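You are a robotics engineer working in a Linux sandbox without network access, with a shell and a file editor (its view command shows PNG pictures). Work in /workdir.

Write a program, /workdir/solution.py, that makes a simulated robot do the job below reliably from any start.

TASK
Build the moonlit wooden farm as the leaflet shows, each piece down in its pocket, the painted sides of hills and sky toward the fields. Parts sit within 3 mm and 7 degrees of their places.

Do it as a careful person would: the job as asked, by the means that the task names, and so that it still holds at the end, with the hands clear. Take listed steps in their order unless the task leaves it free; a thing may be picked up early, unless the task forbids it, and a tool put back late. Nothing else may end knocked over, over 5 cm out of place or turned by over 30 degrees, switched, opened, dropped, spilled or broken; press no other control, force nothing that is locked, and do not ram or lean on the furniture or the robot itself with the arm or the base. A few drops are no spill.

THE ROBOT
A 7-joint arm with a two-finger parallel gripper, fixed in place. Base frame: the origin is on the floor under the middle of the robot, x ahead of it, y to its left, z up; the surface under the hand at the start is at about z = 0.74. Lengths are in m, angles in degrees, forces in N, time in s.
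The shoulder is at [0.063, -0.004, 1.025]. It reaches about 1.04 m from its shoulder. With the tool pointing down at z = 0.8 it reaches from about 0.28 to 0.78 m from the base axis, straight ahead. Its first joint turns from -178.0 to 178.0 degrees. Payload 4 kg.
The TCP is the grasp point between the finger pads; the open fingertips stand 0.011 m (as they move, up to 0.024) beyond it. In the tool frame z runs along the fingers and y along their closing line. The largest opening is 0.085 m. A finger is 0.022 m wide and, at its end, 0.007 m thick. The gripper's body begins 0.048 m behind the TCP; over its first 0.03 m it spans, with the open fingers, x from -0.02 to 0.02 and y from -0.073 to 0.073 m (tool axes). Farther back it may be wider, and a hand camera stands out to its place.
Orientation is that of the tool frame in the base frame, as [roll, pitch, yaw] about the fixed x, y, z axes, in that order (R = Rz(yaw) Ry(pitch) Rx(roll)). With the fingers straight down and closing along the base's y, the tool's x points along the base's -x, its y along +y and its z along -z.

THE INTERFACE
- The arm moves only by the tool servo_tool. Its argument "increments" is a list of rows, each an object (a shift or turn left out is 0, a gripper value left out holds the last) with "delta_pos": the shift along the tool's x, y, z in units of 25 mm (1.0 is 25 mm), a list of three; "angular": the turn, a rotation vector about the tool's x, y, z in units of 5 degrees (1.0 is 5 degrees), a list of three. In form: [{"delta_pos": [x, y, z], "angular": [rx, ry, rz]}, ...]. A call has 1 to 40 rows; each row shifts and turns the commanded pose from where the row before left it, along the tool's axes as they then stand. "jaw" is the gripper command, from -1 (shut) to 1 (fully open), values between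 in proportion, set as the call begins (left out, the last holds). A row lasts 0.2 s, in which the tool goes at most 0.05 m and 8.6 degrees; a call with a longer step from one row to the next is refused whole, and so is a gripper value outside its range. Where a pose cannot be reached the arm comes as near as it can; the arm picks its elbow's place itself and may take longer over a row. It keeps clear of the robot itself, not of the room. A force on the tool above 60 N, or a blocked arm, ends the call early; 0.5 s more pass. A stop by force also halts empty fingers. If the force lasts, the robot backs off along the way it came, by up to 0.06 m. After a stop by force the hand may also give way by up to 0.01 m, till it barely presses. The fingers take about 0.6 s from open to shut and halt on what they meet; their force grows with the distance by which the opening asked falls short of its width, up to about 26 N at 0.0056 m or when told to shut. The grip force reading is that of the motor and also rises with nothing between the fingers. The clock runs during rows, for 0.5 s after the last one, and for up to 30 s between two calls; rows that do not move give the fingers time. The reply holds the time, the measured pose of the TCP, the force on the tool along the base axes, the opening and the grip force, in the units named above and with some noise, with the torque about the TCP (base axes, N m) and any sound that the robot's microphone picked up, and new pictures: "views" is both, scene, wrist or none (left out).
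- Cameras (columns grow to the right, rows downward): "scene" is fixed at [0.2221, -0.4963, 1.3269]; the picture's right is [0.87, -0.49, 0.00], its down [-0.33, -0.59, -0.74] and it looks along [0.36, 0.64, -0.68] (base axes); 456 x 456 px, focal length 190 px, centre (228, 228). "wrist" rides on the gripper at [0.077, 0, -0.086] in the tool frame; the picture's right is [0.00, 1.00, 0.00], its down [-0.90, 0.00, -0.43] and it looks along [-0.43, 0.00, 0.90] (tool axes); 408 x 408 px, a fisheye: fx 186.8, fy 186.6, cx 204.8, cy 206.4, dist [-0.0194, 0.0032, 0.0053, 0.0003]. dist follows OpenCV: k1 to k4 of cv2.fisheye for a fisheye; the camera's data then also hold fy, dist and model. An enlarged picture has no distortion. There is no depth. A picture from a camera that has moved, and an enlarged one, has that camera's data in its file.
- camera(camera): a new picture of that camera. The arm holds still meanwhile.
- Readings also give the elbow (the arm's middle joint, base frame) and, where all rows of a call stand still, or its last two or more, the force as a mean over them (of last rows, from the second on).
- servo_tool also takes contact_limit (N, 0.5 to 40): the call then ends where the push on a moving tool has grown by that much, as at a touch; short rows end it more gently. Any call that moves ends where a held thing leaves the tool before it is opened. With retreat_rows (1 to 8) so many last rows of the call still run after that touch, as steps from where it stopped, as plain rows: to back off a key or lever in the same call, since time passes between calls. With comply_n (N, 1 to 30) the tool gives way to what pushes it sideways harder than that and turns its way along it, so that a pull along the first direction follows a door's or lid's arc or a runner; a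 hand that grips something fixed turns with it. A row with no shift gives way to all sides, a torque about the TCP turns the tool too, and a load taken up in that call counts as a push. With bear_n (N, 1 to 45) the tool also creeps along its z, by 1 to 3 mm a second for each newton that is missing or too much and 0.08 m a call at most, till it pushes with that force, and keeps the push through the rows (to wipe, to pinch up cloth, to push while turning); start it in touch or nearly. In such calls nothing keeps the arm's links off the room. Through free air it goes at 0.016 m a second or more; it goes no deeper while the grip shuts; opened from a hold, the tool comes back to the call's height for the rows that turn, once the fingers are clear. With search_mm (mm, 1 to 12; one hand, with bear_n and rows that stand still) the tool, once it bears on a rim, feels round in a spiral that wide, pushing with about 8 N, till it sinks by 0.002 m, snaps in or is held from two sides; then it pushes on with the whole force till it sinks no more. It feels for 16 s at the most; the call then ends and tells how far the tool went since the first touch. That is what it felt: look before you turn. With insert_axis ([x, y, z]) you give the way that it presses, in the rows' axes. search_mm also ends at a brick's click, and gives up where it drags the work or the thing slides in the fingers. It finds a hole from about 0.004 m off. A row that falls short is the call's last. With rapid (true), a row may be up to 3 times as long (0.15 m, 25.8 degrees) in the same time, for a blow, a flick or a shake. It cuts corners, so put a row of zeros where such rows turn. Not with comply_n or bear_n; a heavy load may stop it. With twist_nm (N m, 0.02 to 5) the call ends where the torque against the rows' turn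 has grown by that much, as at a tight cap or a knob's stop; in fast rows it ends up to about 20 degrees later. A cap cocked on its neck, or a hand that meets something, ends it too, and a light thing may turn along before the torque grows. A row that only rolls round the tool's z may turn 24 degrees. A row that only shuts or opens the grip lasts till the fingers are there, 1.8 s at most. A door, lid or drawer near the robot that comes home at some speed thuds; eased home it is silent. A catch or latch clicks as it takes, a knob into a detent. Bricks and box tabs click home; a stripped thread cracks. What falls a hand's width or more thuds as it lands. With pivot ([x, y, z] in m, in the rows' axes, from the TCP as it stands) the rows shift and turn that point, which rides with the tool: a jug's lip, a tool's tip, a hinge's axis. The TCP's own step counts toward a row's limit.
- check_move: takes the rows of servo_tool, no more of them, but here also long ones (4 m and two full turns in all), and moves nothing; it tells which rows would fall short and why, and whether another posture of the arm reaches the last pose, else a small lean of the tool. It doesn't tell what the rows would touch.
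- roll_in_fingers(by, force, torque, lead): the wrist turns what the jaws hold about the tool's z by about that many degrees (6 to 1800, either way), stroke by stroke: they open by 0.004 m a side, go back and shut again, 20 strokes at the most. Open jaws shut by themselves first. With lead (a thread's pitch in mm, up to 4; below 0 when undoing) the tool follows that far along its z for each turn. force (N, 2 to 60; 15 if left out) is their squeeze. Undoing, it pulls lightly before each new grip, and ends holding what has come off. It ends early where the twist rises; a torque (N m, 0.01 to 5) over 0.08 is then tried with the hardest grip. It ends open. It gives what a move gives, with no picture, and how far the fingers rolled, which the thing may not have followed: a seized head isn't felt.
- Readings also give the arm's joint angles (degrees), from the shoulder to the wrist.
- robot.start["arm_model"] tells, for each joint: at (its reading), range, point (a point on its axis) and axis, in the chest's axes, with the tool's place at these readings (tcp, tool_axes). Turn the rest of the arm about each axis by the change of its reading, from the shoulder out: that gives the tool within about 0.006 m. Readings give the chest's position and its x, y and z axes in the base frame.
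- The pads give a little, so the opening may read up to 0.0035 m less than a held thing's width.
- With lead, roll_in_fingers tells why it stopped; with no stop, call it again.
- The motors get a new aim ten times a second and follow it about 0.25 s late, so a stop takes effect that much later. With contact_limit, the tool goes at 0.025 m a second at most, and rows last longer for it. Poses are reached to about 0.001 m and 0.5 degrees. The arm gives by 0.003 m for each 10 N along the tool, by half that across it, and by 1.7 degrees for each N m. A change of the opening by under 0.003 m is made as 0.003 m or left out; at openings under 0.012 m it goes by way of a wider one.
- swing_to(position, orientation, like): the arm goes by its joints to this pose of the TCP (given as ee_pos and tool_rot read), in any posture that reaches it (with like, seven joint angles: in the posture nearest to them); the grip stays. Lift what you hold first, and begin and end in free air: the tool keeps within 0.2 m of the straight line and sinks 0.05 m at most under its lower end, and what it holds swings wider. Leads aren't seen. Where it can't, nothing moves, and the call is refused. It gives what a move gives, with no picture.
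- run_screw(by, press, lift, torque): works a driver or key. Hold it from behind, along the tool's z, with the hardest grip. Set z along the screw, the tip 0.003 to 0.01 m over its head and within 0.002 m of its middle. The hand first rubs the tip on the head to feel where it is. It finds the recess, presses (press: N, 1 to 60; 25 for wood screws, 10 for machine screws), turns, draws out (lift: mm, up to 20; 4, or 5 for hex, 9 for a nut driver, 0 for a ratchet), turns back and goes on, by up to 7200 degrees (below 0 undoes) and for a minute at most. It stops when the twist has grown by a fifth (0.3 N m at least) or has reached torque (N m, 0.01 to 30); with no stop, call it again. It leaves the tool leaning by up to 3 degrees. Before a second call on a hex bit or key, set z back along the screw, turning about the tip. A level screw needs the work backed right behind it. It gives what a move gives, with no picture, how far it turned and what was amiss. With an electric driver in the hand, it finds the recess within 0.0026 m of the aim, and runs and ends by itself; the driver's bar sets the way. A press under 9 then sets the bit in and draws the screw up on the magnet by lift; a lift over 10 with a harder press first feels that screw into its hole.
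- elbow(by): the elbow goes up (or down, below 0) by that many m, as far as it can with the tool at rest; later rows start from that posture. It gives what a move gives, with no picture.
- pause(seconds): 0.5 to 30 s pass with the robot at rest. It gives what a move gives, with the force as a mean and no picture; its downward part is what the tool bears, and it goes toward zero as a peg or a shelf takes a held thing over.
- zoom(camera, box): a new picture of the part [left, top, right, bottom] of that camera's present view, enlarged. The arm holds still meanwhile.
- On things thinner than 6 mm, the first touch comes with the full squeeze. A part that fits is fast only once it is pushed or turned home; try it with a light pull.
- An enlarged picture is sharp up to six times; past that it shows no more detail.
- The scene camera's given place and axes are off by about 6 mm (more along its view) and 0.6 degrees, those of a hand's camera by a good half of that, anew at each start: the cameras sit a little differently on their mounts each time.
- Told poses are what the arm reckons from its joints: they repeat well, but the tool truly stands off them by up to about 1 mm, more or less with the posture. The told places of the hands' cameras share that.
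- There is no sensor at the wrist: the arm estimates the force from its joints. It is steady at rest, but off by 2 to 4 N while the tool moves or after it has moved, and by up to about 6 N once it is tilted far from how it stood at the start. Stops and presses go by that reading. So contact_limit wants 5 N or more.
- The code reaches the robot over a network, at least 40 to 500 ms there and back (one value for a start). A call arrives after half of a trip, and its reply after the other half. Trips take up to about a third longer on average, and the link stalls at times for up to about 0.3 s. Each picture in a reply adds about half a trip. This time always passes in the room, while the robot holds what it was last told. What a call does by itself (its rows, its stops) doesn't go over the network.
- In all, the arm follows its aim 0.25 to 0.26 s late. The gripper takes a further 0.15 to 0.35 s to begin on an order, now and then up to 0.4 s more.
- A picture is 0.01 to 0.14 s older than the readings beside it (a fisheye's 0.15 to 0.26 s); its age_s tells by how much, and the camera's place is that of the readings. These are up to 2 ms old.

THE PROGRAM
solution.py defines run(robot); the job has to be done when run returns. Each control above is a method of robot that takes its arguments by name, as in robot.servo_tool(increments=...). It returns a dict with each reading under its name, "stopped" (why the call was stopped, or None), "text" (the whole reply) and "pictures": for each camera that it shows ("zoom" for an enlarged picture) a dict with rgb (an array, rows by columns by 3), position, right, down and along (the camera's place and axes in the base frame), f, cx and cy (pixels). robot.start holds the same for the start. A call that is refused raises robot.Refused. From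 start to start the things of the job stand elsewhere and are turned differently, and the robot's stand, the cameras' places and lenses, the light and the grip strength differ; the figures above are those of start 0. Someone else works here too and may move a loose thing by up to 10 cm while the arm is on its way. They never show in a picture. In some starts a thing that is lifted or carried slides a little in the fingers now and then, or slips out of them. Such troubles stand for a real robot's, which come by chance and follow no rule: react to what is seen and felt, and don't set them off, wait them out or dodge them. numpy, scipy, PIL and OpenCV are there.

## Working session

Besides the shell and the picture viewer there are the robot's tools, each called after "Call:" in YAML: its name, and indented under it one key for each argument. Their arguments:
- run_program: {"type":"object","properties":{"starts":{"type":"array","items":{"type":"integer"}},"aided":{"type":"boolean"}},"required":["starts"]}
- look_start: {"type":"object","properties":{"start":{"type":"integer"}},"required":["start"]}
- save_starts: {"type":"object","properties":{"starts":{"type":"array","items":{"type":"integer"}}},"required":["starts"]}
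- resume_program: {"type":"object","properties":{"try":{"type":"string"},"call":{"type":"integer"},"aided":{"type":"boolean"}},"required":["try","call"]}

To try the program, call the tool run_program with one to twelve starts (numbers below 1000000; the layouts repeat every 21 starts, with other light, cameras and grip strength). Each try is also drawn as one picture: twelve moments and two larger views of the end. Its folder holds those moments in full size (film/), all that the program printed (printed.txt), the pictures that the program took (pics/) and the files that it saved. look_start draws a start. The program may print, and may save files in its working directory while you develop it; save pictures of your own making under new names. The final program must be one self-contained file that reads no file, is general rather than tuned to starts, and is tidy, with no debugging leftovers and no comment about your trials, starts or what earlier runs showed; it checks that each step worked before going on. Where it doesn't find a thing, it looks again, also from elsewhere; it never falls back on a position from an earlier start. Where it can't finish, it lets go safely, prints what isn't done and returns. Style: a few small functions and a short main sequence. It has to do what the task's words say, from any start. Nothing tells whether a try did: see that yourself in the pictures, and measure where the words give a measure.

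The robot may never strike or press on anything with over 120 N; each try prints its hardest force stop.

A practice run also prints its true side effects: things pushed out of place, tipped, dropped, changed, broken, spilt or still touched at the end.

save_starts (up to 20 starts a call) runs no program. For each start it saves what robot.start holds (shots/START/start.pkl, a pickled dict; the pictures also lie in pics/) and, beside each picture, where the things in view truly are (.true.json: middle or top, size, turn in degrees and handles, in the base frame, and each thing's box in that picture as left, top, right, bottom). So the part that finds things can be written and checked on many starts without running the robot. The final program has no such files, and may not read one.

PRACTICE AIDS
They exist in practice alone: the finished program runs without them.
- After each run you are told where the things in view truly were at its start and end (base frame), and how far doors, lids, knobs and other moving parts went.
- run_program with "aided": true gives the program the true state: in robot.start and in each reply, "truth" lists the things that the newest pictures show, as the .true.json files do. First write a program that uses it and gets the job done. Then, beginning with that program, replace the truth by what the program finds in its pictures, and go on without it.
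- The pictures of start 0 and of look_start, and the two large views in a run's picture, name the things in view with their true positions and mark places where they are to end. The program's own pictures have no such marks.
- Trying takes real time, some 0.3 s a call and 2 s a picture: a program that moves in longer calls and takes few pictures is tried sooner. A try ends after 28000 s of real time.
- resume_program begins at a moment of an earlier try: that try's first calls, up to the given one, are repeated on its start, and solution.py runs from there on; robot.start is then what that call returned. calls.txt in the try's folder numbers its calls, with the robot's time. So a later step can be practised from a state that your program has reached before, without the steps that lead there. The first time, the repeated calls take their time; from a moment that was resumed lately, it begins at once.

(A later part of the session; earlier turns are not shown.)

```bash
cd /workdir; cat src/80_job.py
```

```text
# ---------------------------------------------------------------- building

# Where a piece is tried, in turn, around the place at which its pocket is seen.
PECKS = np.vstack([np.zeros((2, 3)), ring(0.9, 0, 4), ring(1.7, 0, 5)]) * MM

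# The sidesteps, in the board's frame, by which a route may keep within the arm's reach.
DETOURS = 0.07 * np.array([-Y, Y, X, -2 * Y, 2 * Y, 2 * X, -3 * Y, 3 * Y])

# How a piece may sit in the fingers: as gripped, slid along them, turned in them; and in its pocket: home, or not.
IN_POCKET = [((0.4, 0.4, 0.4, 0.3, 0.3, 1), (3, 1.5, 1), 0), ((2, 2, 3, 8, 8, 3), (14, 8, 5, 3, 1.5, 1), 0)]
IN_HAND = [((0.3, 0.5, 0.3, 0.3, 0.3, 0.2), (3, 1.5, 1), 0),
           ((0.1, 0.5, 5, 0.3, 0.3, 0.2), (10, 6, 3, 1.5, 1), 0.045),
           ((4, 0.5, 4, 0.5, 6, 0.3), (12, 8, 5, 3, 1.5, 1), 0.14)]


class Builder:
    def __init__(self, robot):
        self.arm = Arm(robot)
        self.eye = Eye(self.arm)
        self.scene = explore(self.arm, self.eye)
        self.held = self.grasp = self.origin = None
        self.standpoints = itertools.cycle([shift(0.03, 0.08), shift(-0.06, -0.08), shift()])
        keep("board", "", self.scene.board, [])  # DEV

    # moving about

    def headroom(self, relief, tool, gap):
        """How far the hand, the span of its fingers and what it holds are above the things around, at this pose."""
        points = [hand_points(round(gap, 3)), np.linspace(-gap / 2 * Y, gap / 2 * Y, 15) + fingertips(0) * Z]
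        if self.held:
            points.append(apply(inverse(self.grasp), self.held.shape.cloud))
        return relief.room(apply(tool, np.vstack(points)), 4)

    def above(self, tool, gap=None):
        """The lowest pose straight above, at which the hand is clear of everything."""
        room = self.headroom(self.scene.relief(self.held), tool, gap or self.arm.gap)
        return shift(z=max(0, 0.015 - room)) @ tool

    def route(self, relief, start, end, gap):
        """The corners of an arch between two poses that is no higher than what is in the way demands."""
        first, last = (frame(pose[:3, :3], (*pose[:2, 3], 0)) for pose in (start, end))
        way = [first] + self.arm.way(first, last, 10 * MM, ease=1)
        heights = maximum_filter1d([0.012 - self.headroom(relief, pose, gap) for pose in way], 5)
        heights[[0, -1]] = np.maximum(heights[[0, -1]], (start[2, 3], end[2, 3]))
        return [shift(z=heights[index]) @ way[index] for index in arch(heights)]

    def find_route(self, target, gap):
        """The direct route to the target or, if that leaves the arm's reach, one by a place beside either end."""
        arm, relief = self.arm, self.scene.relief(self.held)

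        def in_reach(route):
            corners = [pose for pose in route if min(apart(pose, arm.aim)[0], apart(pose, target)[0]) > 5 * MM]
            stretches = [arm.stretch(pose) for leg in zip(route, route[1:]) for pose in arm.way(*leg, 0.03, ease=1)]
            return min(stretches) > min(LEAST_STRETCH, arm.stretch(arm.aim)) - 5 * MM and arm.reaches(*corners)

        direct = self.route(relief, arm.aim, target, gap)
        if in_reach(direct):
            return direct
        for aside, pose in itertools.product(DETOURS @ self.scene.board[:3, :3].T, (arm.aim, target)):
            detour = self.route(relief, arm.aim, shift(*aside) @ pose, gap)
            detour += self.route(relief, detour[-1], target, gap)
            if in_reach(detour):
                note("  DETOUR", aside)  # DEV
                return detour
        return direct

    def go(self, target, gap=None, rest=3):
        """Goes to the target over whatever is in the way; tells whether the arm got there."""
        arm = self.arm
        for _ in range(2):
            first, *corners = self.find_route(target, max(gap or 0, arm.gap))
            if first[2, 3] > arm.aim[2, 3] + 2 * MM:
                arm.travel(first, pace=25 * MM)
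            if corners[-1][2, 3] > target[2, 3]:
                corners.append(target)
            arm.travel(*corners, rest=rest, gap=gap)
            if np.linalg.norm((arm.aim - target)[:2, 3]) < 15 * MM and arm.aim[2, 3] < target[2, 3] + 15 * MM:
                return True
        return False

    def turn_hand(self, twist):
        """Makes a large twist of the empty hand in the free air over the fields."""
        arm = self.arm
        if arm.needs_swing(twist):
            self.go(arm.pose_at(np.r_[apply(self.scene.board, (-0.05, 0, 0.21)), 0, 0, 0, arm.twist(arm.aim)]), rest=0)
            arm.twist_to(twist)

    # looking

    def look_around(self):
        """Surveys the table again, from elsewhere, for the pieces that aren't where they were, loose or seated."""
        scene = self.scene
        self.turn_hand(0)
        self.go(self.eye.vantage(apply(scene.board, (-0.1, 0, 0)), 0.4 * Z), 0.085, rest=0)
        views = survey(self.arm, self.eye, scene.board @ next(self.standpoints))
        scene.search_lost(views)
        note("  shows", *[likeness(p.shape, p.pose, showing(views, p.shape, p.pose), scene.ground) for k, p in scene.seated.items() if scene.uppermost(k)])  # DEV
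        for place in filter(scene.uppermost, reversed(STEPS)):
            piece = scene.seated[place]
            try:
                if place in TOP_HEAVY or scene.misses(views, piece):
                    self.check_seat(piece, piece.pose)
            except Failed:
                note("  FAILED review", place)  # DEV
                scene.undo(place)
        scene.search_moved(views)

    def close_ups(self, piece):
        ends = (-0.09, 0.09) if piece.shape.long else [0]
        radius = min(piece.shape.radius + 0.025, 0.085)
        return [self.eye.zoom(apply(piece.pose, piece.shape.middle + end * Y), radius) for end in ends]

    def viewpoints(self, piece, twist):
        """Poses within reach from which nothing hides the piece."""
        arm, others, peak = self.arm, self.scene.relief(piece), np.r_[piece.middle[:2], piece.top]
        outward = apply(turn(Z, arm.bearing(peak)), -Y)
        for aside in ((0, 0.08), (0, -0.08), (-0.08, 0), (0.06, 0), (0, 0)):
            for lean, height in ((0, 0.16), (20, 0.16), (-15, 0.16), (35, 0.16), (-15, 0.23)):
                tool = arm.pose_at(np.r_[peak + height * Z, lean * outward, twist])
                tool = self.above(shift(*(tool[:2, :2] @ aside)) @ tool @ shift(*-self.eye.place[:3, 3]), 0.07)
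                sight = np.linspace(peak, (tool @ self.eye.place)[:3, 3], 60)
                if others.room(sight, 2) > 0 and arm.reaches(tool):
                    yield tool
                    break
        yield self.eye.vantage(peak, 0.35 * Z, twist)

    def look_at(self, piece, twist, sides):
        """Close-ups of a piece from so many sides."""
        self.turn_hand(twist)
        views = []
        for tool in itertools.islice(self.viewpoints(piece, twist), sides):
            self.go(tool, 0.07)
            views += self.close_ups(piece)
        return views

    def inspect(self, piece, twist):
        """Finds a piece anew in close-ups, and returns them."""
        before, views = piece.pose, self.look_at(piece, twist, 3 if piece.shape.small else 2)
        score, piece.pose = fit_resting(piece.shape, piece.pose, views, self.scene.ground, 0.01)
        keep("inspect", piece.name, piece.pose, views)  # DEV
        if piece.shape.small or score < 0.6:
            self.scene.search(views, piece, 0.85, before)
        if piece.pose is None:
            raise Failed(f"the {piece.name} is not where it was")
        if piece is self.scene.sky:
            self.scene.face_sky(views)
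        note("  inspect", score, piece.score, vec(inverse(self.scene.board) @ piece.pose)[:3], "tilt", round(angle(Z, piece.pose[:3, 2])), "moved", np.linalg.norm(apply(before, piece.shape.middle) - piece.middle) * 1000)  # DEV
        return views

    def check_grasp(self):
        """Measures how the piece sits in the fingers."""
        piece, tool, ground = self.held, self.arm.pose, self.scene.ground
        piece.pose = tool @ inverse(self.grasp)
        views = self.close_ups(piece)
        finds = fit_cases(piece.shape, piece.pose, views, ground, IN_HAND, tool @ shift(z=0.018))
        before = piece.pose  # DEV
        _, piece.pose = likeliest(finds[:1] + [find for find in finds if find[1][2, 3] < piece.pose[2, 3] + 1.5 * MM])
        note("  inhand", *[f[0] for f in finds], ["", "SLID", "FREE"][[f[1] is piece.pose for f in finds].index(True)], "foot", tool[:3, :3].T @ (piece.pose - before)[:3, 3] * 1000, "rot", vec(inverse(tool) @ piece.pose @ inverse(before) @ tool)[3:], "gap", self.arm.gap * 1000); keep("held0", piece.name, before, views); keep("held", piece.name, piece.pose, views)  # DEV
        self.grasp = inverse(piece.pose) @ tool

    def fit_pockets(self, plank, empty, point, radius=0.07):
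        """The pose of the board or the rack by the rims of the empty pockets around a point, or None."""
        view = self.eye.zoom(point, radius)
        view.hidden += cv2.dilate(view.silhouette([solid for piece in self.scene.pieces for solid in piece.solids()]), np.ones((5, 5)))
        pose, _, share = fit_board([view], plank, self.eye.mount, (4, 2, 1, 1), (1, 1, 1e-5, 1e-5, 1e-5, 0.1), FIXED, empty)
        note("  board", share, vec(inverse(plank) @ pose)[[0, 1, 2, 5]].round(2).tolist()); keep("plank", "", pose, [view])  # DEV
        return pose if share > 0.6 else None

    def check_board(self, point):
        """Measures where the board is, and looks for it from higher up if it has been moved."""
        scene, empty = self.scene, self.scene.empty_pockets()
        board = self.fit_pockets(scene.board, empty, point)
        if board is None:
            back = self.arm.aim
            self.go(self.eye.vantage(scene.board[:3, 3], 0.36 * Z, self.arm.twist(back)))
            self.held.pose = self.arm.pose @ inverse(self.grasp)
            for guess in (scene.board, match_board(self.eye.zoom(scene.board[:3, 3], 0.25), empty)):
                board = self.fit_pockets(guess, empty, guess[:3, 3], 0.15) if board is None else board
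        if board is None and len(empty) > 2:
            raise Failed("the board is not in sight")
        scene.move_board(scene.board if board is None else board)

    def check_place(self, place, twin):
        """Holds the piece beside its place and measures both; returns the pose in which it will sit."""
        scene, arm, shape = self.scene, self.arm, self.held.shape
        seat = scene.seat(place)
        home = seat @ twin @ self.grasp
        ahead = unit(home[:3, 0] * (1, 1, 0))
        asides = np.outer((0.025, -0.025, 0.017, -0.015), seat[:3, 0]) if shape.folds == 1 else np.outer((-0.045, -0.02, 0), ahead)
        tools = [self.above(shift(*aside + (shape.sink + 0.012) * Z) @ home) for aside in asides]
        self.go(min(tools, key=lambda tool: (not arm.reaches(tool), tool[2, 3] > home[2, 3] + 0.11)))
        self.check_grasp()
        point = seat[:3, 3] + min(shape.size[1] / 2, 0.08) * ahead
        if place == "rack":
            rack = self.fit_pockets(scene.rack, ["sky"], point)
            scene.rack = scene.rack if rack is None else rack
        else:
            self.check_board(point)
        if place in STACKED:
            base = scene.seated[STACKED[place][0]]
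            views = self.close_ups(base)
            views[0].hidden += views[0].silhouette(self.held.solids())
            before = base.pose  # DEV
            base.pose = fit_piece(base.shape, base.pose, views, scene.ground, (0.5, 0.5, 0.05, 0.3, 0.3, 1), (3, 2, 1, 1))
            note("  base", likeness(base.shape, base.pose, views, scene.ground), vec(inverse(before) @ base.pose)); keep("base", base.name, base.pose, views)  # DEV
        return scene.seat(place) @ twin

    def check_seat(self, piece, seat, views=()):
        """Looks from several sides whether a piece sits home."""
        piece.pose = seat
        for sides in (1 if views else 2, 3):
            views = [*views, *self.look_at(piece, self.arm.twist(self.arm.aim), sides)]
            finds = fit_cases(piece.shape, seat, views, self.scene.relief(piece), IN_POCKET, seat)
            score, pose = likeliest(finds)
            note("  seat", finds[0][0], finds[1][0], (apply(inverse(seat) @ finds[1][1], piece.shape.middle) - piece.shape.middle) * 1000, vec(inverse(seat) @ finds[1][1])[3:]); keep("seat", piece.name, pose, views)  # DEV
            off = (apply(inverse(seat) @ pose, piece.shape.middle) - piece.shape.middle) / MM
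            if score > 0.3 and np.abs(off).max() < 4.3 and off[2] < 2.4 and angle(pose[:3, 2], seat[:3, 2]) < 6:
                return
        if score < 0.5:
            self.scene.search(views[-4:], piece, 0.85, pose)
        if score >= 0.5 or piece.pose is None:
            piece.pose = pose
        raise Failed(f"the {piece.name} does not sit home")

    # handling

    def pick(self, piece, plan, views):
        """Takes a last look at the piece from just above it, and grips it."""
        arm, gap, ground = self.arm, plan.width + PICK_ROOM, self.scene.ground
        self.turn_hand(arm.twist(piece.pose @ plan.grasp))
        rise = piece.top - apply(piece.pose @ plan.grasp, hand_points(gap))[:, 2].min()
        if not self.go(self.above(shift(z=rise + 0.025) @ piece.pose @ plan.grasp, gap), gap):
            raise Failed(f"the {piece.name} is out of reach")
        last = self.close_ups(piece)
        before = piece.pose  # DEV
        piece.pose = fit_piece(piece.shape, piece.pose, views + last, ground, (5, 5, 0.3, 0.01, 0.01, 3), (3, 1.5, 1))
        score = likeness(piece.shape, piece.pose, last, ground)
        keep("hover", piece.name, piece.pose, last)  # DEV
        if score < 0.25:
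            raise Failed(f"the {piece.name} has moved")
        tool = piece.pose @ plan.grasp
        upward = unit(Z - tool[2, 1] * tool[:3, 1]) * (rise + 0.006)
        arm.travel(shift(*upward) @ tool, pace=10 * MM)
        if apart(arm.pose, arm.aim)[0] > 1.2 * MM:
            arm.travel(shift(*(arm.aim - arm.pose)[:3, 3]) @ arm.aim)
        for _ in range(2):
            arm.press((tool - arm.pose)[2, 3] * upward / upward[2], 10)
            if (arm.pose - tool)[2, 3] < 1.5 * MM:
                break
        if (arm.pose - tool)[2, 3] > 3 * MM or apart(arm.pose, tool)[0] > 5 * MM:
            note("  met", vec(inverse(tool) @ arm.pose), arm.state["wrist_force"])  # DEV
            raise Failed(f"the fingers met something beside the {piece.name}")
        arm.grip(0)
        note("  grip", score, apart(before, piece.pose)[0] * 1000, "gap", arm.gap * 1000, plan.width * 1000, vec(inverse(tool) @ arm.pose))  # DEV
        if abs(arm.gap - plan.width) > 4 * MM:
            arm.grip(max(gap, arm.gap + RELEASE_ROOM))
            raise Failed(f"the fingers missed the {piece.name}")
        off = inverse(tool) @ arm.pose
        self.held, self.origin = piece, piece.pose
        self.grasp = plan.grasp @ shift(off[0, 3], 0, off[2, 3]) @ turn(Y, np.degrees(off[0, 2]))
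        arm.travel(shift(z=0.02) @ arm.aim, pace=6 * MM)

    def lead_with_corner(self, seat, depth):
        """Sets a corner of a long panel into the slot, slides it to the slot's end and levels the panel about it."""
        arm, outward = self.arm, np.sign(self.grasp[1, 0]) * Y
        corner, axis = outward * self.held.shape.size[1] / 2, np.cross(Z, outward)
        tilted = seat @ shift(*(depth + 0.003) * Z - 0.004 * outward) @ about(corner, turn(axis, 2.5))
        arm.settle(tilted @ self.grasp, apply(inverse(self.grasp), corner))
        arm.press(-(depth + 0.001) * Z, 10)
        arm.press(0.0065 * seat[:3, :3] @ outward, 7)
        arm.move(arm.aim @ inverse(self.grasp) @ about(corner, turn(axis, -2.5)) @ self.grasp, pace=1.5 * MM, contact_limit=10)

    def lower(self, seat, depth, tries):
        """Lowers the held piece over this depth into a pose; tells whether it got far enough down to be let go."""
        arm, home = self.arm, seat @ self.grasp
        if not self.go(self.above(shift(z=depth + 0.008) @ home), rest=0):
            raise Failed(f"the place of the {self.held.name} is out of reach")
        if self.held.shape.long and depth > 4 * MM:
            self.lead_with_corner(seat, depth)
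        else:
            arm.settle(shift(z=depth + 0.003) @ home, inverse(self.grasp)[:3, 3])
        first = home[:3, :3].T @ (arm.pose @ inverse(self.grasp) - seat)[:3, 3] * 1000  # DEV
        arm.press((home[2, 3] - 0.003 - arm.aim[2, 3]) * Z, 10)
        enough = max(2.7 * MM, depth - 3 * MM if tries else 0)
        note("  down", "n", arm.attempts, first, home[:3, :3].T @ (arm.pose @ inverse(self.grasp) - seat)[:3, 3] * 1000, arm.state["wrist_force"], "j3", arm.state["joint angles"][2], "MISS" * int(arm.pose[2, 3] - home[2, 3] > enough))  # DEV
        if arm.gap < 4 * MM:
            raise Failed(f"the {self.held.name} has slipped out")
        return arm.pose[2, 3] - home[2, 3] < enough

    def release(self):
        """Lets the piece come to rest between the fingers, opens them as wide as there is room for, and draws them up."""
        arm, piece, relief = self.arm, self.held, self.scene.relief(self.held)
        piece.pose, self.held = arm.pose @ inverse(self.grasp), None
        narrow, *wider = np.clip(arm.gap + np.array([RELEASE_ROOM, 0.011, 0.024]), 0.013, 0.085).round(4)
        if not piece.shape.small:
            arm.move(rest=9, gap=narrow)
        arm.grip(max([narrow] + [gap for gap in wider if relief.room(apply(arm.pose, hand_points(gap)), 4) > -MM]))
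        arm.travel(shift(z=max(0.02, piece.top + 0.054 - arm.pose[2, 3])) @ arm.aim, pace=10 * MM, rest=3)

    def insert(self, place, twin):
        """Puts the held piece into its place; where it lands on the rim, it is lifted and tried anew."""
        piece = self.held
        most = len(PECKS) if not piece.shape.small else 6 if self.origin[2, 2] > 0.99 else 4
        for tries, peck in enumerate(PECKS[:most]):
            seat = self.check_place(place, twin)
            if self.lower(shift(*peck) @ seat, RACK_DEPTH if place == "rack" else piece.shape.sink, tries):
                self.release()
                return self.check_seat(piece, seat, self.close_ups(piece))
        raise Failed(f"the {piece.name} does not go in")

    def put_down(self, target):
        depth = max(0, self.scene.ground.at(target[:3, 3]) - apply(target, self.held.shape.points)[:, 2].min())
        for tries, peck in enumerate(PECKS[:1 if depth < 4 * MM else None]):
            self.go(self.above(target @ self.grasp))
            self.check_grasp()
            if self.lower(shift(*peck) @ target, depth, tries):
                break
        self.release()

    def push(self, start, way):
        """Lowers the shut fingers beside a piece and pushes it along."""
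        arm = self.arm
        self.turn_hand(arm.twist(start))
        if self.go(self.above(shift(z=0.025) @ start), 0.0):
            arm.press((start - arm.aim)[:3, 3], 10)
            arm.press(way, 22)
            arm.travel(shift(z=0.04) @ arm.aim, pace=10 * MM)

    # choosing what to do

    def free_spots(self, piece):
        """Level places on the mat with the most room around them."""
        level = self.scene.mat[:, 2].max()
        room = self.scene.relief(piece).clearings(level - MM, level + MM)
        for _ in range(2):
            cell = np.array(np.unravel_index(room.argmax(), room.shape))
            cv2.circle(room, cell[::-1].tolist(), 50, 0, -1)
            yield shift(*(cell - Relief.CELLS // 2) * Relief.CELL, level)

    def plan_aside(self, piece):
        """A move to a free spot: upright if possible, else lying so that it can be stood up next."""
        shape, relief, spots = piece.shape, self.scene.relief(piece), list(self.free_spots(piece))

        def targets(rest):
            rest = rest @ shift(*-shape.middle)
            rest = shift(z=-apply(rest, shape.points)[:, 2].min()) @ rest
            return [spot @ turn(Z, yaw) @ rest for spot in spots for yaw in range(0, 360, 30)]

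        def move(pose, targets):
            twins = shape.twins if shape.folds else shape.twins[:1]
            return plan_move(self.arm, relief, shape, pose, [target @ twin for target in targets for twin in twins], 55)

        def stand_up(pose):
            plans = (move(pose, targets(turn(Y, tilt))) for tilt in shape.self_righting)
            return next((plan for plan in plans if plan and plan.cost < 260), None)

        def lay_down(rest):
            pairs = [(move(piece.pose, [target]), stand_up(target)) for target in targets(rest)]
            return min(filter(all, pairs), key=lambda pair: pair[0].cost + 2 * pair[1].cost, default=[None])[0]

        detours = filter(None, map(lay_down, shape.rests[1:]))
        return stand_up(piece.pose) or next(detours, None) or move(piece.pose, targets(shape.rests[0]))

    def plan_into(self, piece, place):
        targets = [self.scene.seat(place) @ twin for twin in piece.shape.twins]
        return plan_move(self.arm, self.scene.relief(piece), piece.shape, piece.pose, targets, 20 if piece.shape.small else 40)

    def plan_push(self, piece):
        """The tool's pose behind a piece that is too hemmed in to be gripped, and its way toward more room; or None."""
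        relief, cloud = self.scene.relief(piece), apply(piece.pose, piece.shape.cloud)
        room = np.sqrt(relief.clearings(0, cloud[:, 2].min() + 4 * MM))
        directions = sorted(ring(1, 0, 16), key=lambda ahead: -room[tuple(relief.cells(cloud + 0.018 * ahead).T)].sum())
        for ahead, side in itertools.product(directions[:8], (90, 270, 0, 180)):
            behind = piece.middle + (((cloud - piece.middle) @ ahead).min() - 0.016) * ahead
            tool = shift(*behind) @ turn(Z, np.degrees(np.arctan2(ahead[1], ahead[0])) + side) @ DOWN
            swept = np.vstack([apply(tool, hand_points(0)) + length * ahead for length in (0, 0.018, 0.036)])
            tool = shift(z=1.5 * MM - relief.room(swept, 1)) @ tool
            if tool[2, 3] - fingertips(0) < piece.top - 3 * MM and self.arm.reaches(tool, shift(z=0.05) @ tool):
                return tool, 0.036 * ahead
        return None

    def behind_sky(self, piece):
        x, y, _ = apply(inverse(self.scene.seat("rack")), piece.middle)
        return piece.shape.small and -0.05 < x < 0.13 and abs(y) < 0.2

    def sky_aside(self):
        """Whether the sky has yet to be set upright in its rack again."""
        scene = self.scene
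        return scene.sky in scene.loose() and scene.sky.pose is not None and (scene.on_board(scene.sky) or scene.sky.tilt > 4)

    def has_room(self, piece, place):
        scene, seat = self.scene, self.scene.seat(place)
        relief = scene.relief(piece, *{scene.sky} & {*scene.loose()})
        return plan_move(self.arm, relief, piece.shape, shift(z=0.05) @ seat, [seat], 20) is not None

    def bring(self, piece, place, twist=0.0):
        """Moves a piece into a place, or else does something that makes this possible; tells whether it is there."""
        views = self.inspect(piece, twist)
        plan = self.plan_into(piece, place)
        if plan:
            note("  plan", plan.cost, vec(plan.grasp)[:3], "pitch", angle(-Z, plan.grasp[:3, 2]), "twist", round(self.arm.twist(piece.pose @ plan.grasp)), round(self.arm.twist(plan.target @ plan.grasp)))  # DEV
            self.pick(piece, plan, views)
            self.insert(place, inverse(self.scene.seat(place)) @ plan.target)
            return True
        if not self.has_room(piece, place):
            raise Failed(f"something is in the way of the {piece.name}")
        plan = self.plan_aside(piece)
        if plan:
            note("  plan ASIDE", plan.cost, vec(plan.grasp)[:3], "pitch", angle(-Z, plan.grasp[:3, 2]), "tilt", angle(Z, plan.target[:3, 2]))  # DEV
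            self.pick(piece, plan, views)
            self.put_down(plan.target)
        elif self.behind_sky(piece) and not self.scene.on_board(self.scene.sky):
            note("  SKY ASIDE")  # DEV
            self.bring(self.scene.sky, "olive hill")
        elif piece.shape.small and (push := self.plan_push(piece)):
            note("  PUSH", push[1] * 1000)  # DEV
            self.push(*push)
        else:
            raise Failed(f"the {piece.name} can't be reached")
        return False

    def advance(self, place):
        """One try at filling a place."""
        scene, pieces = self.scene, [piece for piece in self.scene.loose() if piece.name == kind(place)]
        if any(piece.pose is None for piece in pieces + [scene.sky]):
            self.look_around()
        plans = {piece: self.plan_into(piece, place) for piece in pieces if piece.pose is not None}
        if not plans:
            raise Failed(f"the {kind(place)} is not in sight")
        piece = min(plans, key=lambda piece: (not scene.on_board(piece), plans[piece].cost if plans[piece] else 1000 + piece.tilt))
        if piece is not scene.sky and self.sky_aside() and not self.behind_sky(piece):
            note("  SKY BACK")  # DEV
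            self.bring(scene.sky, "rack")
        elif self.bring(piece, place, self.arm.twist(piece.pose @ plans[piece].grasp) if plans[piece] else 0):
            scene.seated[place] = piece

    def recover(self):
        """Gets the hand empty after a step that failed: sets a small piece down on the mat, any other where it was."""
        piece, arm = self.held, self.arm
        if piece and arm.gap > 4 * MM:
            targets = [self.origin]
            if piece.shape.small and (arm.pose @ inverse(self.grasp))[2, 2] > 0.99:
                targets += [frame((arm.pose @ inverse(self.grasp))[:3, :3], spot[:3, 3]) for spot in self.free_spots(piece)]
            with contextlib.suppress(Failed):
                self.put_down(max(targets[::-1], key=lambda target: arm.reaches(target @ self.grasp)))
        if self.held:
            arm.grip(arm.gap + 0.015)
            piece.pose, self.held = None, None

    def fill(self, place):
        """Tries to fill a place until it is filled, or the same thing keeps going wrong."""
        troubles = Counter()
        for _ in range(12):
            if place in self.scene.seated or place in STACKED and STACKED[place][0] not in self.scene.seated:
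                return
            if len(LOG) > 480: return  # DEV
            note("STEP", place)  # DEV
            try:
                self.advance(place)
            except (Failed, self.arm.robot.Refused) as trouble:
                note("  FAILED", trouble)  # DEV
                self.recover()
                troubles[str(trouble)] += 1
                if troubles[str(trouble)] > 3:
                    return

    def withdraw(self):
        self.go(self.eye.vantage(apply(self.scene.board, (-0.1, 0, 0)), 0.35 * Z, self.arm.twist(self.arm.aim)), rest=2)
        self.eye.zoom(self.scene.board[:3, 3], 0.15)  # DEV


def run(robot):
    seated = {}
    try:
        builder = Builder(robot)
        seated = builder.scene.seated
        for _ in range(3):
            for place in STEPS:
                builder.fill(place)
            builder.look_around()
            if len(seated) == len(STEPS):
                break
        builder.withdraw()
    except (Failed, robot.Refused) as trouble:
        print("Stopped:", trouble)
    missing = [place for place in STEPS if place not in seated]
    print("Not done: " + ", ".join(missing) if missing else "The farm is built.")
```

```bash
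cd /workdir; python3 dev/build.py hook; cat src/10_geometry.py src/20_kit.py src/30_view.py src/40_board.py
```

```text
"""Builds the moonlit wooden farm in the order of its leaflet, guided by the hand camera."""
import contextlib
import functools
import itertools
from collections import Counter, namedtuple

import cv2
import numpy as np
from scipy.ndimage import maximum_filter1d
from scipy.optimize import least_squares
from scipy.spatial import ConvexHull
from scipy.spatial.transform import Rotation

MM = 0.001
X, Y, Z = np.eye(3)


class Failed(Exception):
    """A step did not work."""


# ---------------------------------------------------------------- poses

def frame(rotation=np.eye(3), position=(0, 0, 0)):
    pose = np.eye(4)
    pose[:3, :3], pose[:3, 3] = rotation, position
    return pose


def shift(x=0.0, y=0.0, z=0.0):
    return frame(position=(x, y, z))


def turn(axis, degrees):
    return frame(cv2.Rodrigues(np.radians(degrees) * np.asarray(axis, float))[0])


def nudge(step):
    """The pose for a shift (mm) and a rotation vector (degrees)."""
    return shift(*np.asarray(step[:3]) * MM) @ turn(step[3:6], 1.0)


def inverse(pose):
    return frame(pose[:3, :3].T, -pose[:3, :3].T @ pose[:3, 3])


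def apply(pose, points):
    return np.asarray(points) @ pose[:3, :3].T + pose[:3, 3]


def unit(vectors):
    return vectors / np.maximum(np.linalg.norm(vectors, axis=-1, keepdims=True), 1e-12)


def angle(a, b):
    return np.degrees(np.arccos(np.clip(unit(a) @ unit(b), -1, 1)))


def apart(a, b):
    """The distance (m) and the angle (degrees) between two poses."""
    cosine = (np.trace(a[:3, :3].T @ b[:3, :3]) - 1) / 2
    return np.linalg.norm(a[:3, 3] - b[:3, 3]), np.degrees(np.arccos(np.clip(cosine, -1, 1)))


def about(point, rotation):
    return shift(*point) @ rotation @ shift(*-point)


def arch(heights):
    """The indices at which a string drawn taut over these heights bends, and those of its ends."""
    over = heights - np.linspace(heights[0], heights[-1], len(heights))
    top = over.argmax()
    if over[top] < 3 * MM:
        return [0, len(heights) - 1]
    return arch(heights[:top + 1])[:-1] + [top + index for index in arch(heights[top:])]


class Relief:
    """A map of the heights of convex solids above the table."""
    CELL, CELLS = 1.5 * MM, 1400

    def __init__(self, solids=(), below=None):
        self.heights = np.full((self.CELLS,) * 2, TABLE_Z, np.float32) if below is None else below.heights.copy()
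        self.grown = {0: self.heights}
        for corners in solids:
            cells = self.cells(corners)
            mask = np.zeros(np.ptp(cells, axis=0) + 1, np.uint8)
            cv2.fillConvexPoly(mask, cv2.convexHull((cells - cells.min(0))[:, ::-1].astype(np.int32)), 1)
            cells = np.argwhere(mask) + cells.min(0)
            planes = ConvexHull(corners).equations
            planes = planes[planes[:, 2] > 0.15]
            tops = (-((cells - self.CELLS // 2) * self.CELL @ planes[:, :2].T + planes[:, 3]) / planes[:, 2]).min(1)
            self.heights[tuple(cells.T)] = np.maximum(self.heights[tuple(cells.T)], tops)

    def cells(self, points):
        return (np.round(points[..., :2] / self.CELL).astype(int) + self.CELLS // 2).clip(0, self.CELLS - 1)

    def at(self, points, around=0):
        """The greatest height within so many cells of each point."""
        if around not in self.grown:
            self.grown[around] = cv2.dilate(self.heights, cv2.getStructuringElement(cv2.MORPH_ELLIPSE, (2 * around + 1,) * 2))
        return self.grown[around][tuple(np.moveaxis(self.cells(points), -1, 0))]

    def room(self, points, around):
        """How far the points are above everything within so many cells of them."""
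        return (points[:, 2] - self.at(points, around)).min()

    def clearings(self, lowest, highest):
        """For each cell, how many cells away the nearest one is that lies outside these heights."""
        return cv2.distanceTransform(np.uint8((self.heights > lowest) & (self.heights < highest)), cv2.DIST_L2, 5)

    def cut(self, points):
        """The points, raised to the surface where they are below it."""
        return np.c_[points[:, :2], np.maximum(points[:, 2], self.at(points))]


# ---------------------------------------------------------------- the kit (sizes in mm)

TABLE_Z = 0.74
MAT_TOP, RACK_TOP, BOARD_TOP, RACK_DEPTH = 8.7 * MM, 22 * MM, 28 * MM, 10 * MM

# In the board's frame x runs from the fields to the sky and y to the left.
# A pocket is (x, y, diameter) or (x, y, depth, width, turn).
POCKETS = {
    "green tile": (-70, 75, 31, 31, 45), "red tile": (-70, 15, 31, 31, 45), "olive tile": (-70, -45, 31, 31, 45),
    "farmhouse": (-6, -78, 27, 51, 0), "barn": (-13, 100, 27, 45, 0),
    "pumpkin": (-34, -15, 17), "silo": (-10, 48, 23),
    "left tree": (4, 5, 11), "middle tree": (4, -30, 11), "right tree": (-48, -112, 11),
    "wide hill": (30, 62.5, 10, 116, 0), "narrow hill": (30, -75, 10, 91, 0),
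    "olive hill": (52, 0, 10, 241, 0), "moon": (71, -35, 9, 13, 0), "sky": (90, 0, 10, 241, 0),
}


def ring(radius, height, count=24):
    angles = np.linspace(0, 2 * np.pi, count, endpoint=False)
    return np.c_[radius * np.cos(angles), radius * np.sin(angles), np.full(count, height)]


def box(xs, ys, zs):
    return np.array(list(itertools.product(xs, ys, zs))) * MM


def block(depth, width, bottom, top):
    return box((-depth / 2, depth / 2), (-width / 2, width / 2), (bottom, top))


def bevelled(depth, width, height, bevel=0.9):
    return np.vstack([block(depth - 2 * x, width - 2 * y, z, height - z) for x, y, z in bevel * (1 - np.eye(3))])


def lathed(*profile):
    return np.vstack([ring(radius, height) for radius, height in profile]) * MM


def gabled(length, *profile):
    return np.vstack([block(2 * half, length, height, height)[::2] for half, height in profile])


class Shape:
    """A kind of piece, as painted convex solids above its foot.

    It looks alike after a turn by 360 / folds (0: round), sinks so far into its pocket, can lie at these
    tilts about its y axis, and has holds for the fingers: (turn of the closing line from x, width, y, z).
    """

    def __init__(self, *solids, folds, sink, tilts, holds):
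        self.solids, self.paint, self.folds, self.sink, self.holds = solids, solids[0][0], folds, sink * MM, holds
        self.twins = [turn(Z, yaw) for yaw in range(0, 360, 360 // (folds or 24))]
        self.points = np.vstack([points for _, points in solids])
        lines = [np.linspace(points[:, None], points, 12).reshape(-1, 3) for _, points in solids if len(points) < 40]
        self.cloud = np.unique(np.vstack([self.points, *lines]).round(3), axis=0)
        self.size = np.ptp(self.points, axis=0)
        self.middle, self.long = Z * self.size[2] / 2, self.size[1] > 0.2
        self.radius = np.linalg.norm(self.points - self.middle, axis=1).max()
        self.self_righting = (0, 20, 35) if self.size[2] < self.size[0] else [0]
        self.small = bool(self.radius < 0.05)
        self.rests = [turn(Y, tilt) for tilt in (0, *tilts)] + [turn(X, 90)] * (folds == 2 and self.small)


def tile(paint):
    return Shape((paint, bevelled(29.8, 29.8, 18.1)), folds=4, sink=8, tilts=[90], holds=[(0, 30, 0, 14), (90, 30, 0, 14)])


def house(paint, width, height):
    return Shape((paint, bevelled(25.8, width - 0.2, height)), ("wood", block(10, 20, height, height + 5)),
                 folds=2, sink=8, tilts=(90, 180), holds=[(0, 26, 0, 24), (90, width, 0, 24)])


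def roof(paint, length, tilts, *profile):
    return Shape((paint, gabled(length - 0.45, (15.75, 0), (16, 7.8), *profile)),
                 folds=2, sink=5, tilts=tilts, holds=[(0, 32, 0, 5), (90, length, 0, 10)])


def panel(paint, holds, *skyline):
    posts = [box((-4.5, 4.5), [y], (0, top)) for y, top in skyline]
    return Shape(*[(paint, np.vstack(pair)) for pair in zip(posts, posts[1:])],
                 folds=1, sink=8, tilts=(90, -90), holds=[(0, 9, *hold) for hold in holds])


SHAPES = {
    "green tile": tile("green"), "red tile": tile("red"), "olive tile": tile("olive"),
    "farmhouse": house("white", 50, 40), "barn": house("red", 44, 36),
    "pumpkin": Shape(("orange", lathed((8.5, 9), (12.3, 13), (13.5, 20), (11.7, 26), (5, 29.5))),
                     ("orange", lathed((7.2, 0), (8, 0.8), (8, 9))), ("green", lathed((2, 29), (2, 35))),
                     folds=0, sink=8, tilts=[80], holds=[(0, 27, 0, 20)]),
    "silo": Shape(("white", lathed((10, 0), (11, 1), (11, 55), (10, 56))), ("wood", lathed((4, 56), (4, 62))),
                  folds=0, sink=8, tilts=[90], holds=[(0, 22, 0, 36)]),
    "dome": Shape(("grey", lathed((12.6, 0), (13, 0.4), (12.9, 10.2), (9, 17), (0.3, 22.4))),
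                  folds=0, sink=6, tilts=(120, 90, 150), holds=[(0, 26, 0, 7)]),
    "farmhouse roof": roof("grey", 56, [132], (0.7, 24.9)), "barn roof": roof("brown", 50, (122, 150), (10, 17.8), (0.5, 22.9)),
    "tree": Shape(("leaf", lathed((7, 17), (12.8, 22.8), (13, 32), (2.2, 65.7))), ("bark", lathed((5, 0), (5, 18))),
                  folds=0, sink=8, tilts=[108], holds=[(0, 26, 0, 27)]),
    "chimney": Shape(("red", bevelled(11.8, 11.8, 28, 0.75)), folds=4, sink=15, tilts=[90], holds=[(0, 12, 0, 22), (90, 12, 0, 22)]),
    "wide hill": panel("green", [(10, 57)], (-57.4, 36.4), (-5, 64.3), (20, 72.4), (57.4, 74.2)),
    "narrow hill": panel("green", [(-8, 57)], (-45, 72), (-18, 68.8), (10, 59.8), (45, 37.6)),
    "olive hill": panel("olive", [(55, 86), (38, 85), (-95, 83)], (-119.8, 95.8), (-55, 82.6), (-15, 82.6), (45, 93.4), (80, 92.2), (119.8, 79)),
    "moon": Shape(("white", lathed((19.7, -3.8), (19.7, 3.8))[:, ::-1] + 116.5 * MM * Z), ("navy", block(7.8, 11.7, 0, 98)),
                  folds=2, sink=8, tilts=[90], holds=[(0, 8, 0, 116), (90, 40, 0, 116)]),
    "sky": panel("navy", [(0, 127), (-75, 123)], (-119.8, 129), (-80, 137.2), (-35, 141.4), (35, 141.4), (80, 137.2), (119.8, 129)),
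}

# The leaflet's steps, and for the pieces that sit on another one, that one and the height on it.
STEPS = ["green tile", "red tile", "olive tile", "farmhouse", "barn", "pumpkin", "silo", "dome", "farmhouse roof",
         "barn roof", "left tree", "middle tree", "right tree", "chimney", "wide hill", "narrow hill", "olive hill",
         "moon", "sky"]
STACKED = {"dome": ("silo", 56), "farmhouse roof": ("farmhouse", 40), "barn roof": ("barn", 36),
           "chimney": ("farmhouse roof", 10)}
TOP_HEAVY = ["olive hill", "moon", "sky"]

BOARD = block(210, 280, -20, 0)
RACK = box((-106, 110), (-130, 130), (-14, 0))
LEAFLET = gabled(424, (130, 0), (4, 277)) + 128 * MM * X


# ---------------------------------------------------------------- pictures

# The ranges of log(red / green), log(blue / green) and brightness, with the table as grey of 190.
PAINTS = {
    "green": ((-1.1, -0.2), (-0.85, -0.1), (0, 300)), "leaf": ((-0.8, -0.15), (-1.8, -0.6), (0, 300)),
    "olive": ((-0.16, 0.28), (-2.4, -0.65), (0, 300)), "orange": ((0.35, 1.1), (-2.2, -0.7), (20, 330)),
    "red": ((0.72, 1.7), (-0.75, 0.05), (20, 330)), "brown": ((0.42, 0.85), (-0.75, -0.15), (0, 220)),
    "bark": ((0.55, 1.4), (-1.4, -0.45), (0, 220)), "wood": ((0.06, 0.34), (-0.62, -0.17), (30, 330)),
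    "navy": ((-0.3, 0.12), (0.06, 0.7), (-20, 170)), "grey": ((-0.12, 0.12), (-0.2, 0.16), (0, 118)),
    "white": ((-0.14, 0.15), (-0.225, -0.025), (60, 330)),
}


class View:
    """A picture with its camera; mount corrects the camera's told pose, gain its colours."""

    def __init__(self, picture, mount=np.eye(4), gain=1.0):
        axes = Rotation.from_matrix(np.array([picture[k] for k in ("right", "down", "along")]).T)
        self.told = frame(axes.as_matrix(), picture["position"])
        self.pose = self.told @ mount
        self.focal = np.array([picture["f"], picture.get("fy", picture["f"])])
        self.centre = np.array([picture["cx"], picture["cy"]]) - 0.5
        self.distortion = picture.get("dist")
        self.raw = picture["rgb"]
        self.hidden = np.zeros(self.raw.shape[:2], np.float32)
        self.balance(gain)

    def balance(self, gain):
        """Sets the colours, and for each paint how well each pixel matches it (0 to 1)."""
        self.rgb = (self.raw * gain).astype(np.float32)
        self.rgb[(self.raw[..., 1] > 250) & (self.raw[..., 2] > 200)] = (255, 250, 230)
        smooth = cv2.GaussianBlur(self.rgb, (0, 0), 0.7) + 4
        traits = np.log(smooth[..., 0] / smooth[..., 1]), np.log(smooth[..., 2] / smooth[..., 1]), smooth.max(-1) - 4
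        self.paints = {name: 1 / (1 + np.max([np.abs(2 * trait - low - high) / (high - low)
                                              for trait, (low, high) in zip(traits, ranges)], 0) ** 8)
                       for name, ranges in PAINTS.items()}
        self.painted = np.max([match for name, match in self.paints.items() if name != "wood"], 0)

    def project(self, points, pose=None):
        local = apply(inverse(self.pose if pose is None else pose), points)
        if self.distortion is None:
            return self.centre + self.focal * local[..., :2] / np.maximum(local[..., 2:], 5 * MM)
        theta = np.arctan2(np.linalg.norm(local[..., :2], axis=-1, keepdims=True), local[..., 2:])
        radius = theta * np.polyval([*self.distortion[::-1], 1], theta ** 2)
        return self.centre + self.focal * radius * unit(local[..., :2])

    def on_level(self, pixels, height):
        rays = np.insert((pixels - self.centre) / self.focal, 2, 1.0, axis=-1) @ self.pose[:3, :3].T
        return self.pose[:3, 3] + rays * (height - self.pose[2, 3]) / rays[..., 2:]

    def pixel_size(self, point):
        return max((point - self.pose[:3, 3]) @ self.pose[:3, 2], 0.05) / self.focal[0]

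    def shows(self, pixels, margin=3):
        inside = ((pixels > margin) & (pixels < np.array(self.hidden.shape[::-1]) - 1 - margin)).all(-1)
        return inside & (sample(self.hidden, pixels) < 0.5)

    def silhouette(self, solids):
        return filled(self.hidden.shape, [self.project(corners) for corners in solids])


def filled(size, polygons):
    mask = np.zeros(size, np.float32)
    for pixels in polygons:
        cv2.fillConvexPoly(mask, cv2.convexHull(pixels.clip(-9999, 9999).round().astype(np.int32)), 1)
    return mask


def sample(image, pixels):
    grid = np.array(pixels, np.float32, ndmin=3)
    return cv2.remap(image, grid, None, cv2.INTER_CUBIC).reshape(pixels.shape[:-1] + image.shape[2:])


# ---------------------------------------------------------------- the board and its surroundings

GRID = 3 * MM


def pocket_outline(x, y, depth, width=None, yaw=0):
    """The corners of a pocket's rim, anticlockwise, in the board's frame."""
    if width is None:
        corners = ring(depth / 2, 0, 24)
    else:
        corners = np.array([(1, 1, 0), (-1, 1, 0), (-1, -1, 0), (1, -1, 0)]) * (depth / 2, width / 2, 0)
    return apply(shift(x, y) @ turn(Z, yaw), corners) * MM


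def rim_points(names):
    """Points on the rims of these pockets, and the rims' directions there."""
    points, directions = [], []
    for name in names:
        corners = pocket_outline(*POCKETS[name])
        for a, b in zip(corners, np.roll(corners, -1, 0)):
            count = int(np.linalg.norm(b - a) / (5 * MM)) + 1
            points += [a + (b - a) * (k + 0.5) / count for k in range(count)]
            directions += [unit(b - a)] * count
    return np.array(points), np.array(directions)


def level_grid(centre, height):
    span = np.arange(-0.6, 0.6, GRID)
    return np.stack(np.meshgrid(centre[0] + span, centre[1] + span, [height], indexing="ij"), -1)[:, :, 0]


def match_board(view, empty=tuple(POCKETS)):
    """The likeliest pose of the board, by the dark pattern of its empty pockets."""
    grid = level_grid(view.pose[:3, 3], TABLE_Z + BOARD_TOP)
    top_view = cv2.GaussianBlur(sample(view.rgb, view.project(grid)), (0, 0), 0.8).clip(1)
    grey = np.log(top_view.mean(-1) + 10)
    wood = (top_view[..., 0] > 1.2 * top_view[..., 2]) & (top_view[..., 0] > 25)
    dark = (cv2.morphologyEx(grey, cv2.MORPH_CLOSE, np.ones((7, 7))) - grey).clip(0, 0.4) * wood
    best = (-1.0, None)
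    for yaw in range(0, 360, 4):
        pattern = np.zeros((480, 480), np.float32)
        for pocket in map(POCKETS.get, empty):
            corners = np.round(apply(turn(Z, yaw), pocket_outline(*pocket))[:, 1::-1] / GRID * 4 + 240)
            cv2.fillPoly(pattern, [corners.astype(np.int32)], 1.0 if pocket[2] < 20 else 0.3)
        pattern = cv2.GaussianBlur(pattern, (0, 0), 4)[::4, ::4]
        scores = cv2.matchTemplate(dark, pattern, cv2.TM_CCOEFF_NORMED) * (cv2.blur(dark, (120, 120)) > 0.005)[60:-59, 60:-59]
        row, column = np.unravel_index(scores.argmax(), scores.shape)
        if scores[row, column] > best[0]:
            best = (scores[row, column], shift(*grid[row + 60, column + 60]) @ turn(Z, yaw))
    return best[1]


def painted_area(views, centre, paint):
    """The points, level with the centre, of the largest area near it that all the views see in this paint."""
    grid = level_grid(centre, centre[2])
    seen = np.min([np.where(view.shows(view.project(grid)), sample(cv2.blur(view.paints[paint], (5, 5)), view.project(grid)), 9)
                   for view in views], 0)
    areas = cv2.connectedComponents(cv2.medianBlur(np.uint8((seen > 0.65) & (seen < 9)), 3))[1]
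    near = np.bincount(areas[np.linalg.norm(grid - centre, axis=-1) < 0.3], minlength=2)
    if near[1:].max() < 500:
        raise Failed(f"no {paint} area is in sight")
    return grid[areas == 1 + near[1:].argmax()][:, :2].astype(np.float32)


def find_mat(views, board):
    """The corners of the wooden mat under the board."""
    centre = apply(board, (MAT_TOP - BOARD_TOP) * Z)
    corners = cv2.boxPoints(cv2.minAreaRect(painted_area(views, centre, "wood")))
    return np.array([(x, y, z) for x, y in corners for z in (TABLE_Z, centre[2])])


def find_leaflet(views, board):
    """The corners of the leaflet's stand, by the lower edge of its white page."""
    page = painted_area(views, apply(board, 0.3 * X - BOARD_TOP * Z), "white")
    corners = cv2.approxPolyDP(cv2.convexHull(page), 5 * MM, True)[:, 0]
    a, b = max(zip(corners, np.roll(corners, -1, 0)), key=lambda side: (side[0] - side[1]) @ board[:2, 1])
    edge = shift(*a, TABLE_Z) @ turn(Z, np.degrees(np.arctan2(b[0] - a[0], a[1] - b[1])))
    back, left = ((page - a) @ edge[:2, :2]).T
    return apply(edge @ shift(y=(left[back < 0.03].min() + left[back < 0.03].max()) / 2), LEAFLET)


def find_rims(view, board, points, directions, reach):
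    """Where rim points truly show, looking up to reach (mm) across the rim: points, pixels, normals."""
    pixels = view.project(apply(board, points))
    along = view.project(apply(board, points + MM * directions)) - pixels
    normals = unit(along[:, ::-1] * (-1, 1))
    span = max(2.5, reach * np.median(np.linalg.norm(along, axis=1)))
    steps = np.arange(-span - 1, span + 1, 0.125)
    grey = np.log(sample(view.rgb, pixels[:, None] + steps[:, None] * normals[:, None]).mean(-1) + 400)
    rise = grey[:, 12:] - grey[:, :-12]
    top = rise.argmax(1)
    good = (rise.max(1) > 0.008) & (top > 0) & (top < rise.shape[1] - 1) & view.shows(pixels + span * normals) & view.shows(pixels - span * normals)
    return points[good], (pixels + steps[top + 6, None] * normals)[good], normals[good]


def fit_board(views, board, mount, reaches, board_play, mount_play, empty=tuple(POCKETS)):
    """Adjusts the board's pose and the camera's mount, each within its play, to the rims in the views.

    Returns both, and the share of the rim points in sight that then fit.
    """
    points, directions = rim_points(empty)
    play, step = np.r_[board_play, mount_play], np.zeros(12)

    def misfit(step):
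        placed, mounted = board @ nudge((step * play)[:6]), mount @ nudge((step * play)[6:])
        return np.concatenate([((view.project(apply(placed, at), view.told @ mounted) - pixels) * normals).sum(1)
                               for view, (at, pixels, normals) in zip(views, found)] + [0.3 * step])

    for reach in reaches:
        for view in views:
            view.pose = view.told @ mount @ nudge((step * play)[6:])
        found = [find_rims(view, board @ nudge(step * play), points, directions, reach) for view in views]
        step = least_squares(misfit, step, loss="cauchy", f_scale=0.4 * reach, max_nfev=15).x
    fitting = np.sum(np.abs(misfit(step)[:-12]) < 1.5)
    board, mount = board @ nudge(step * play), mount @ nudge((step * play)[6:])
    in_sight = sum(view.shows(view.project(apply(board, points))).sum() for view in views)
    return board, mount, fitting / max(in_sight, 40)
```

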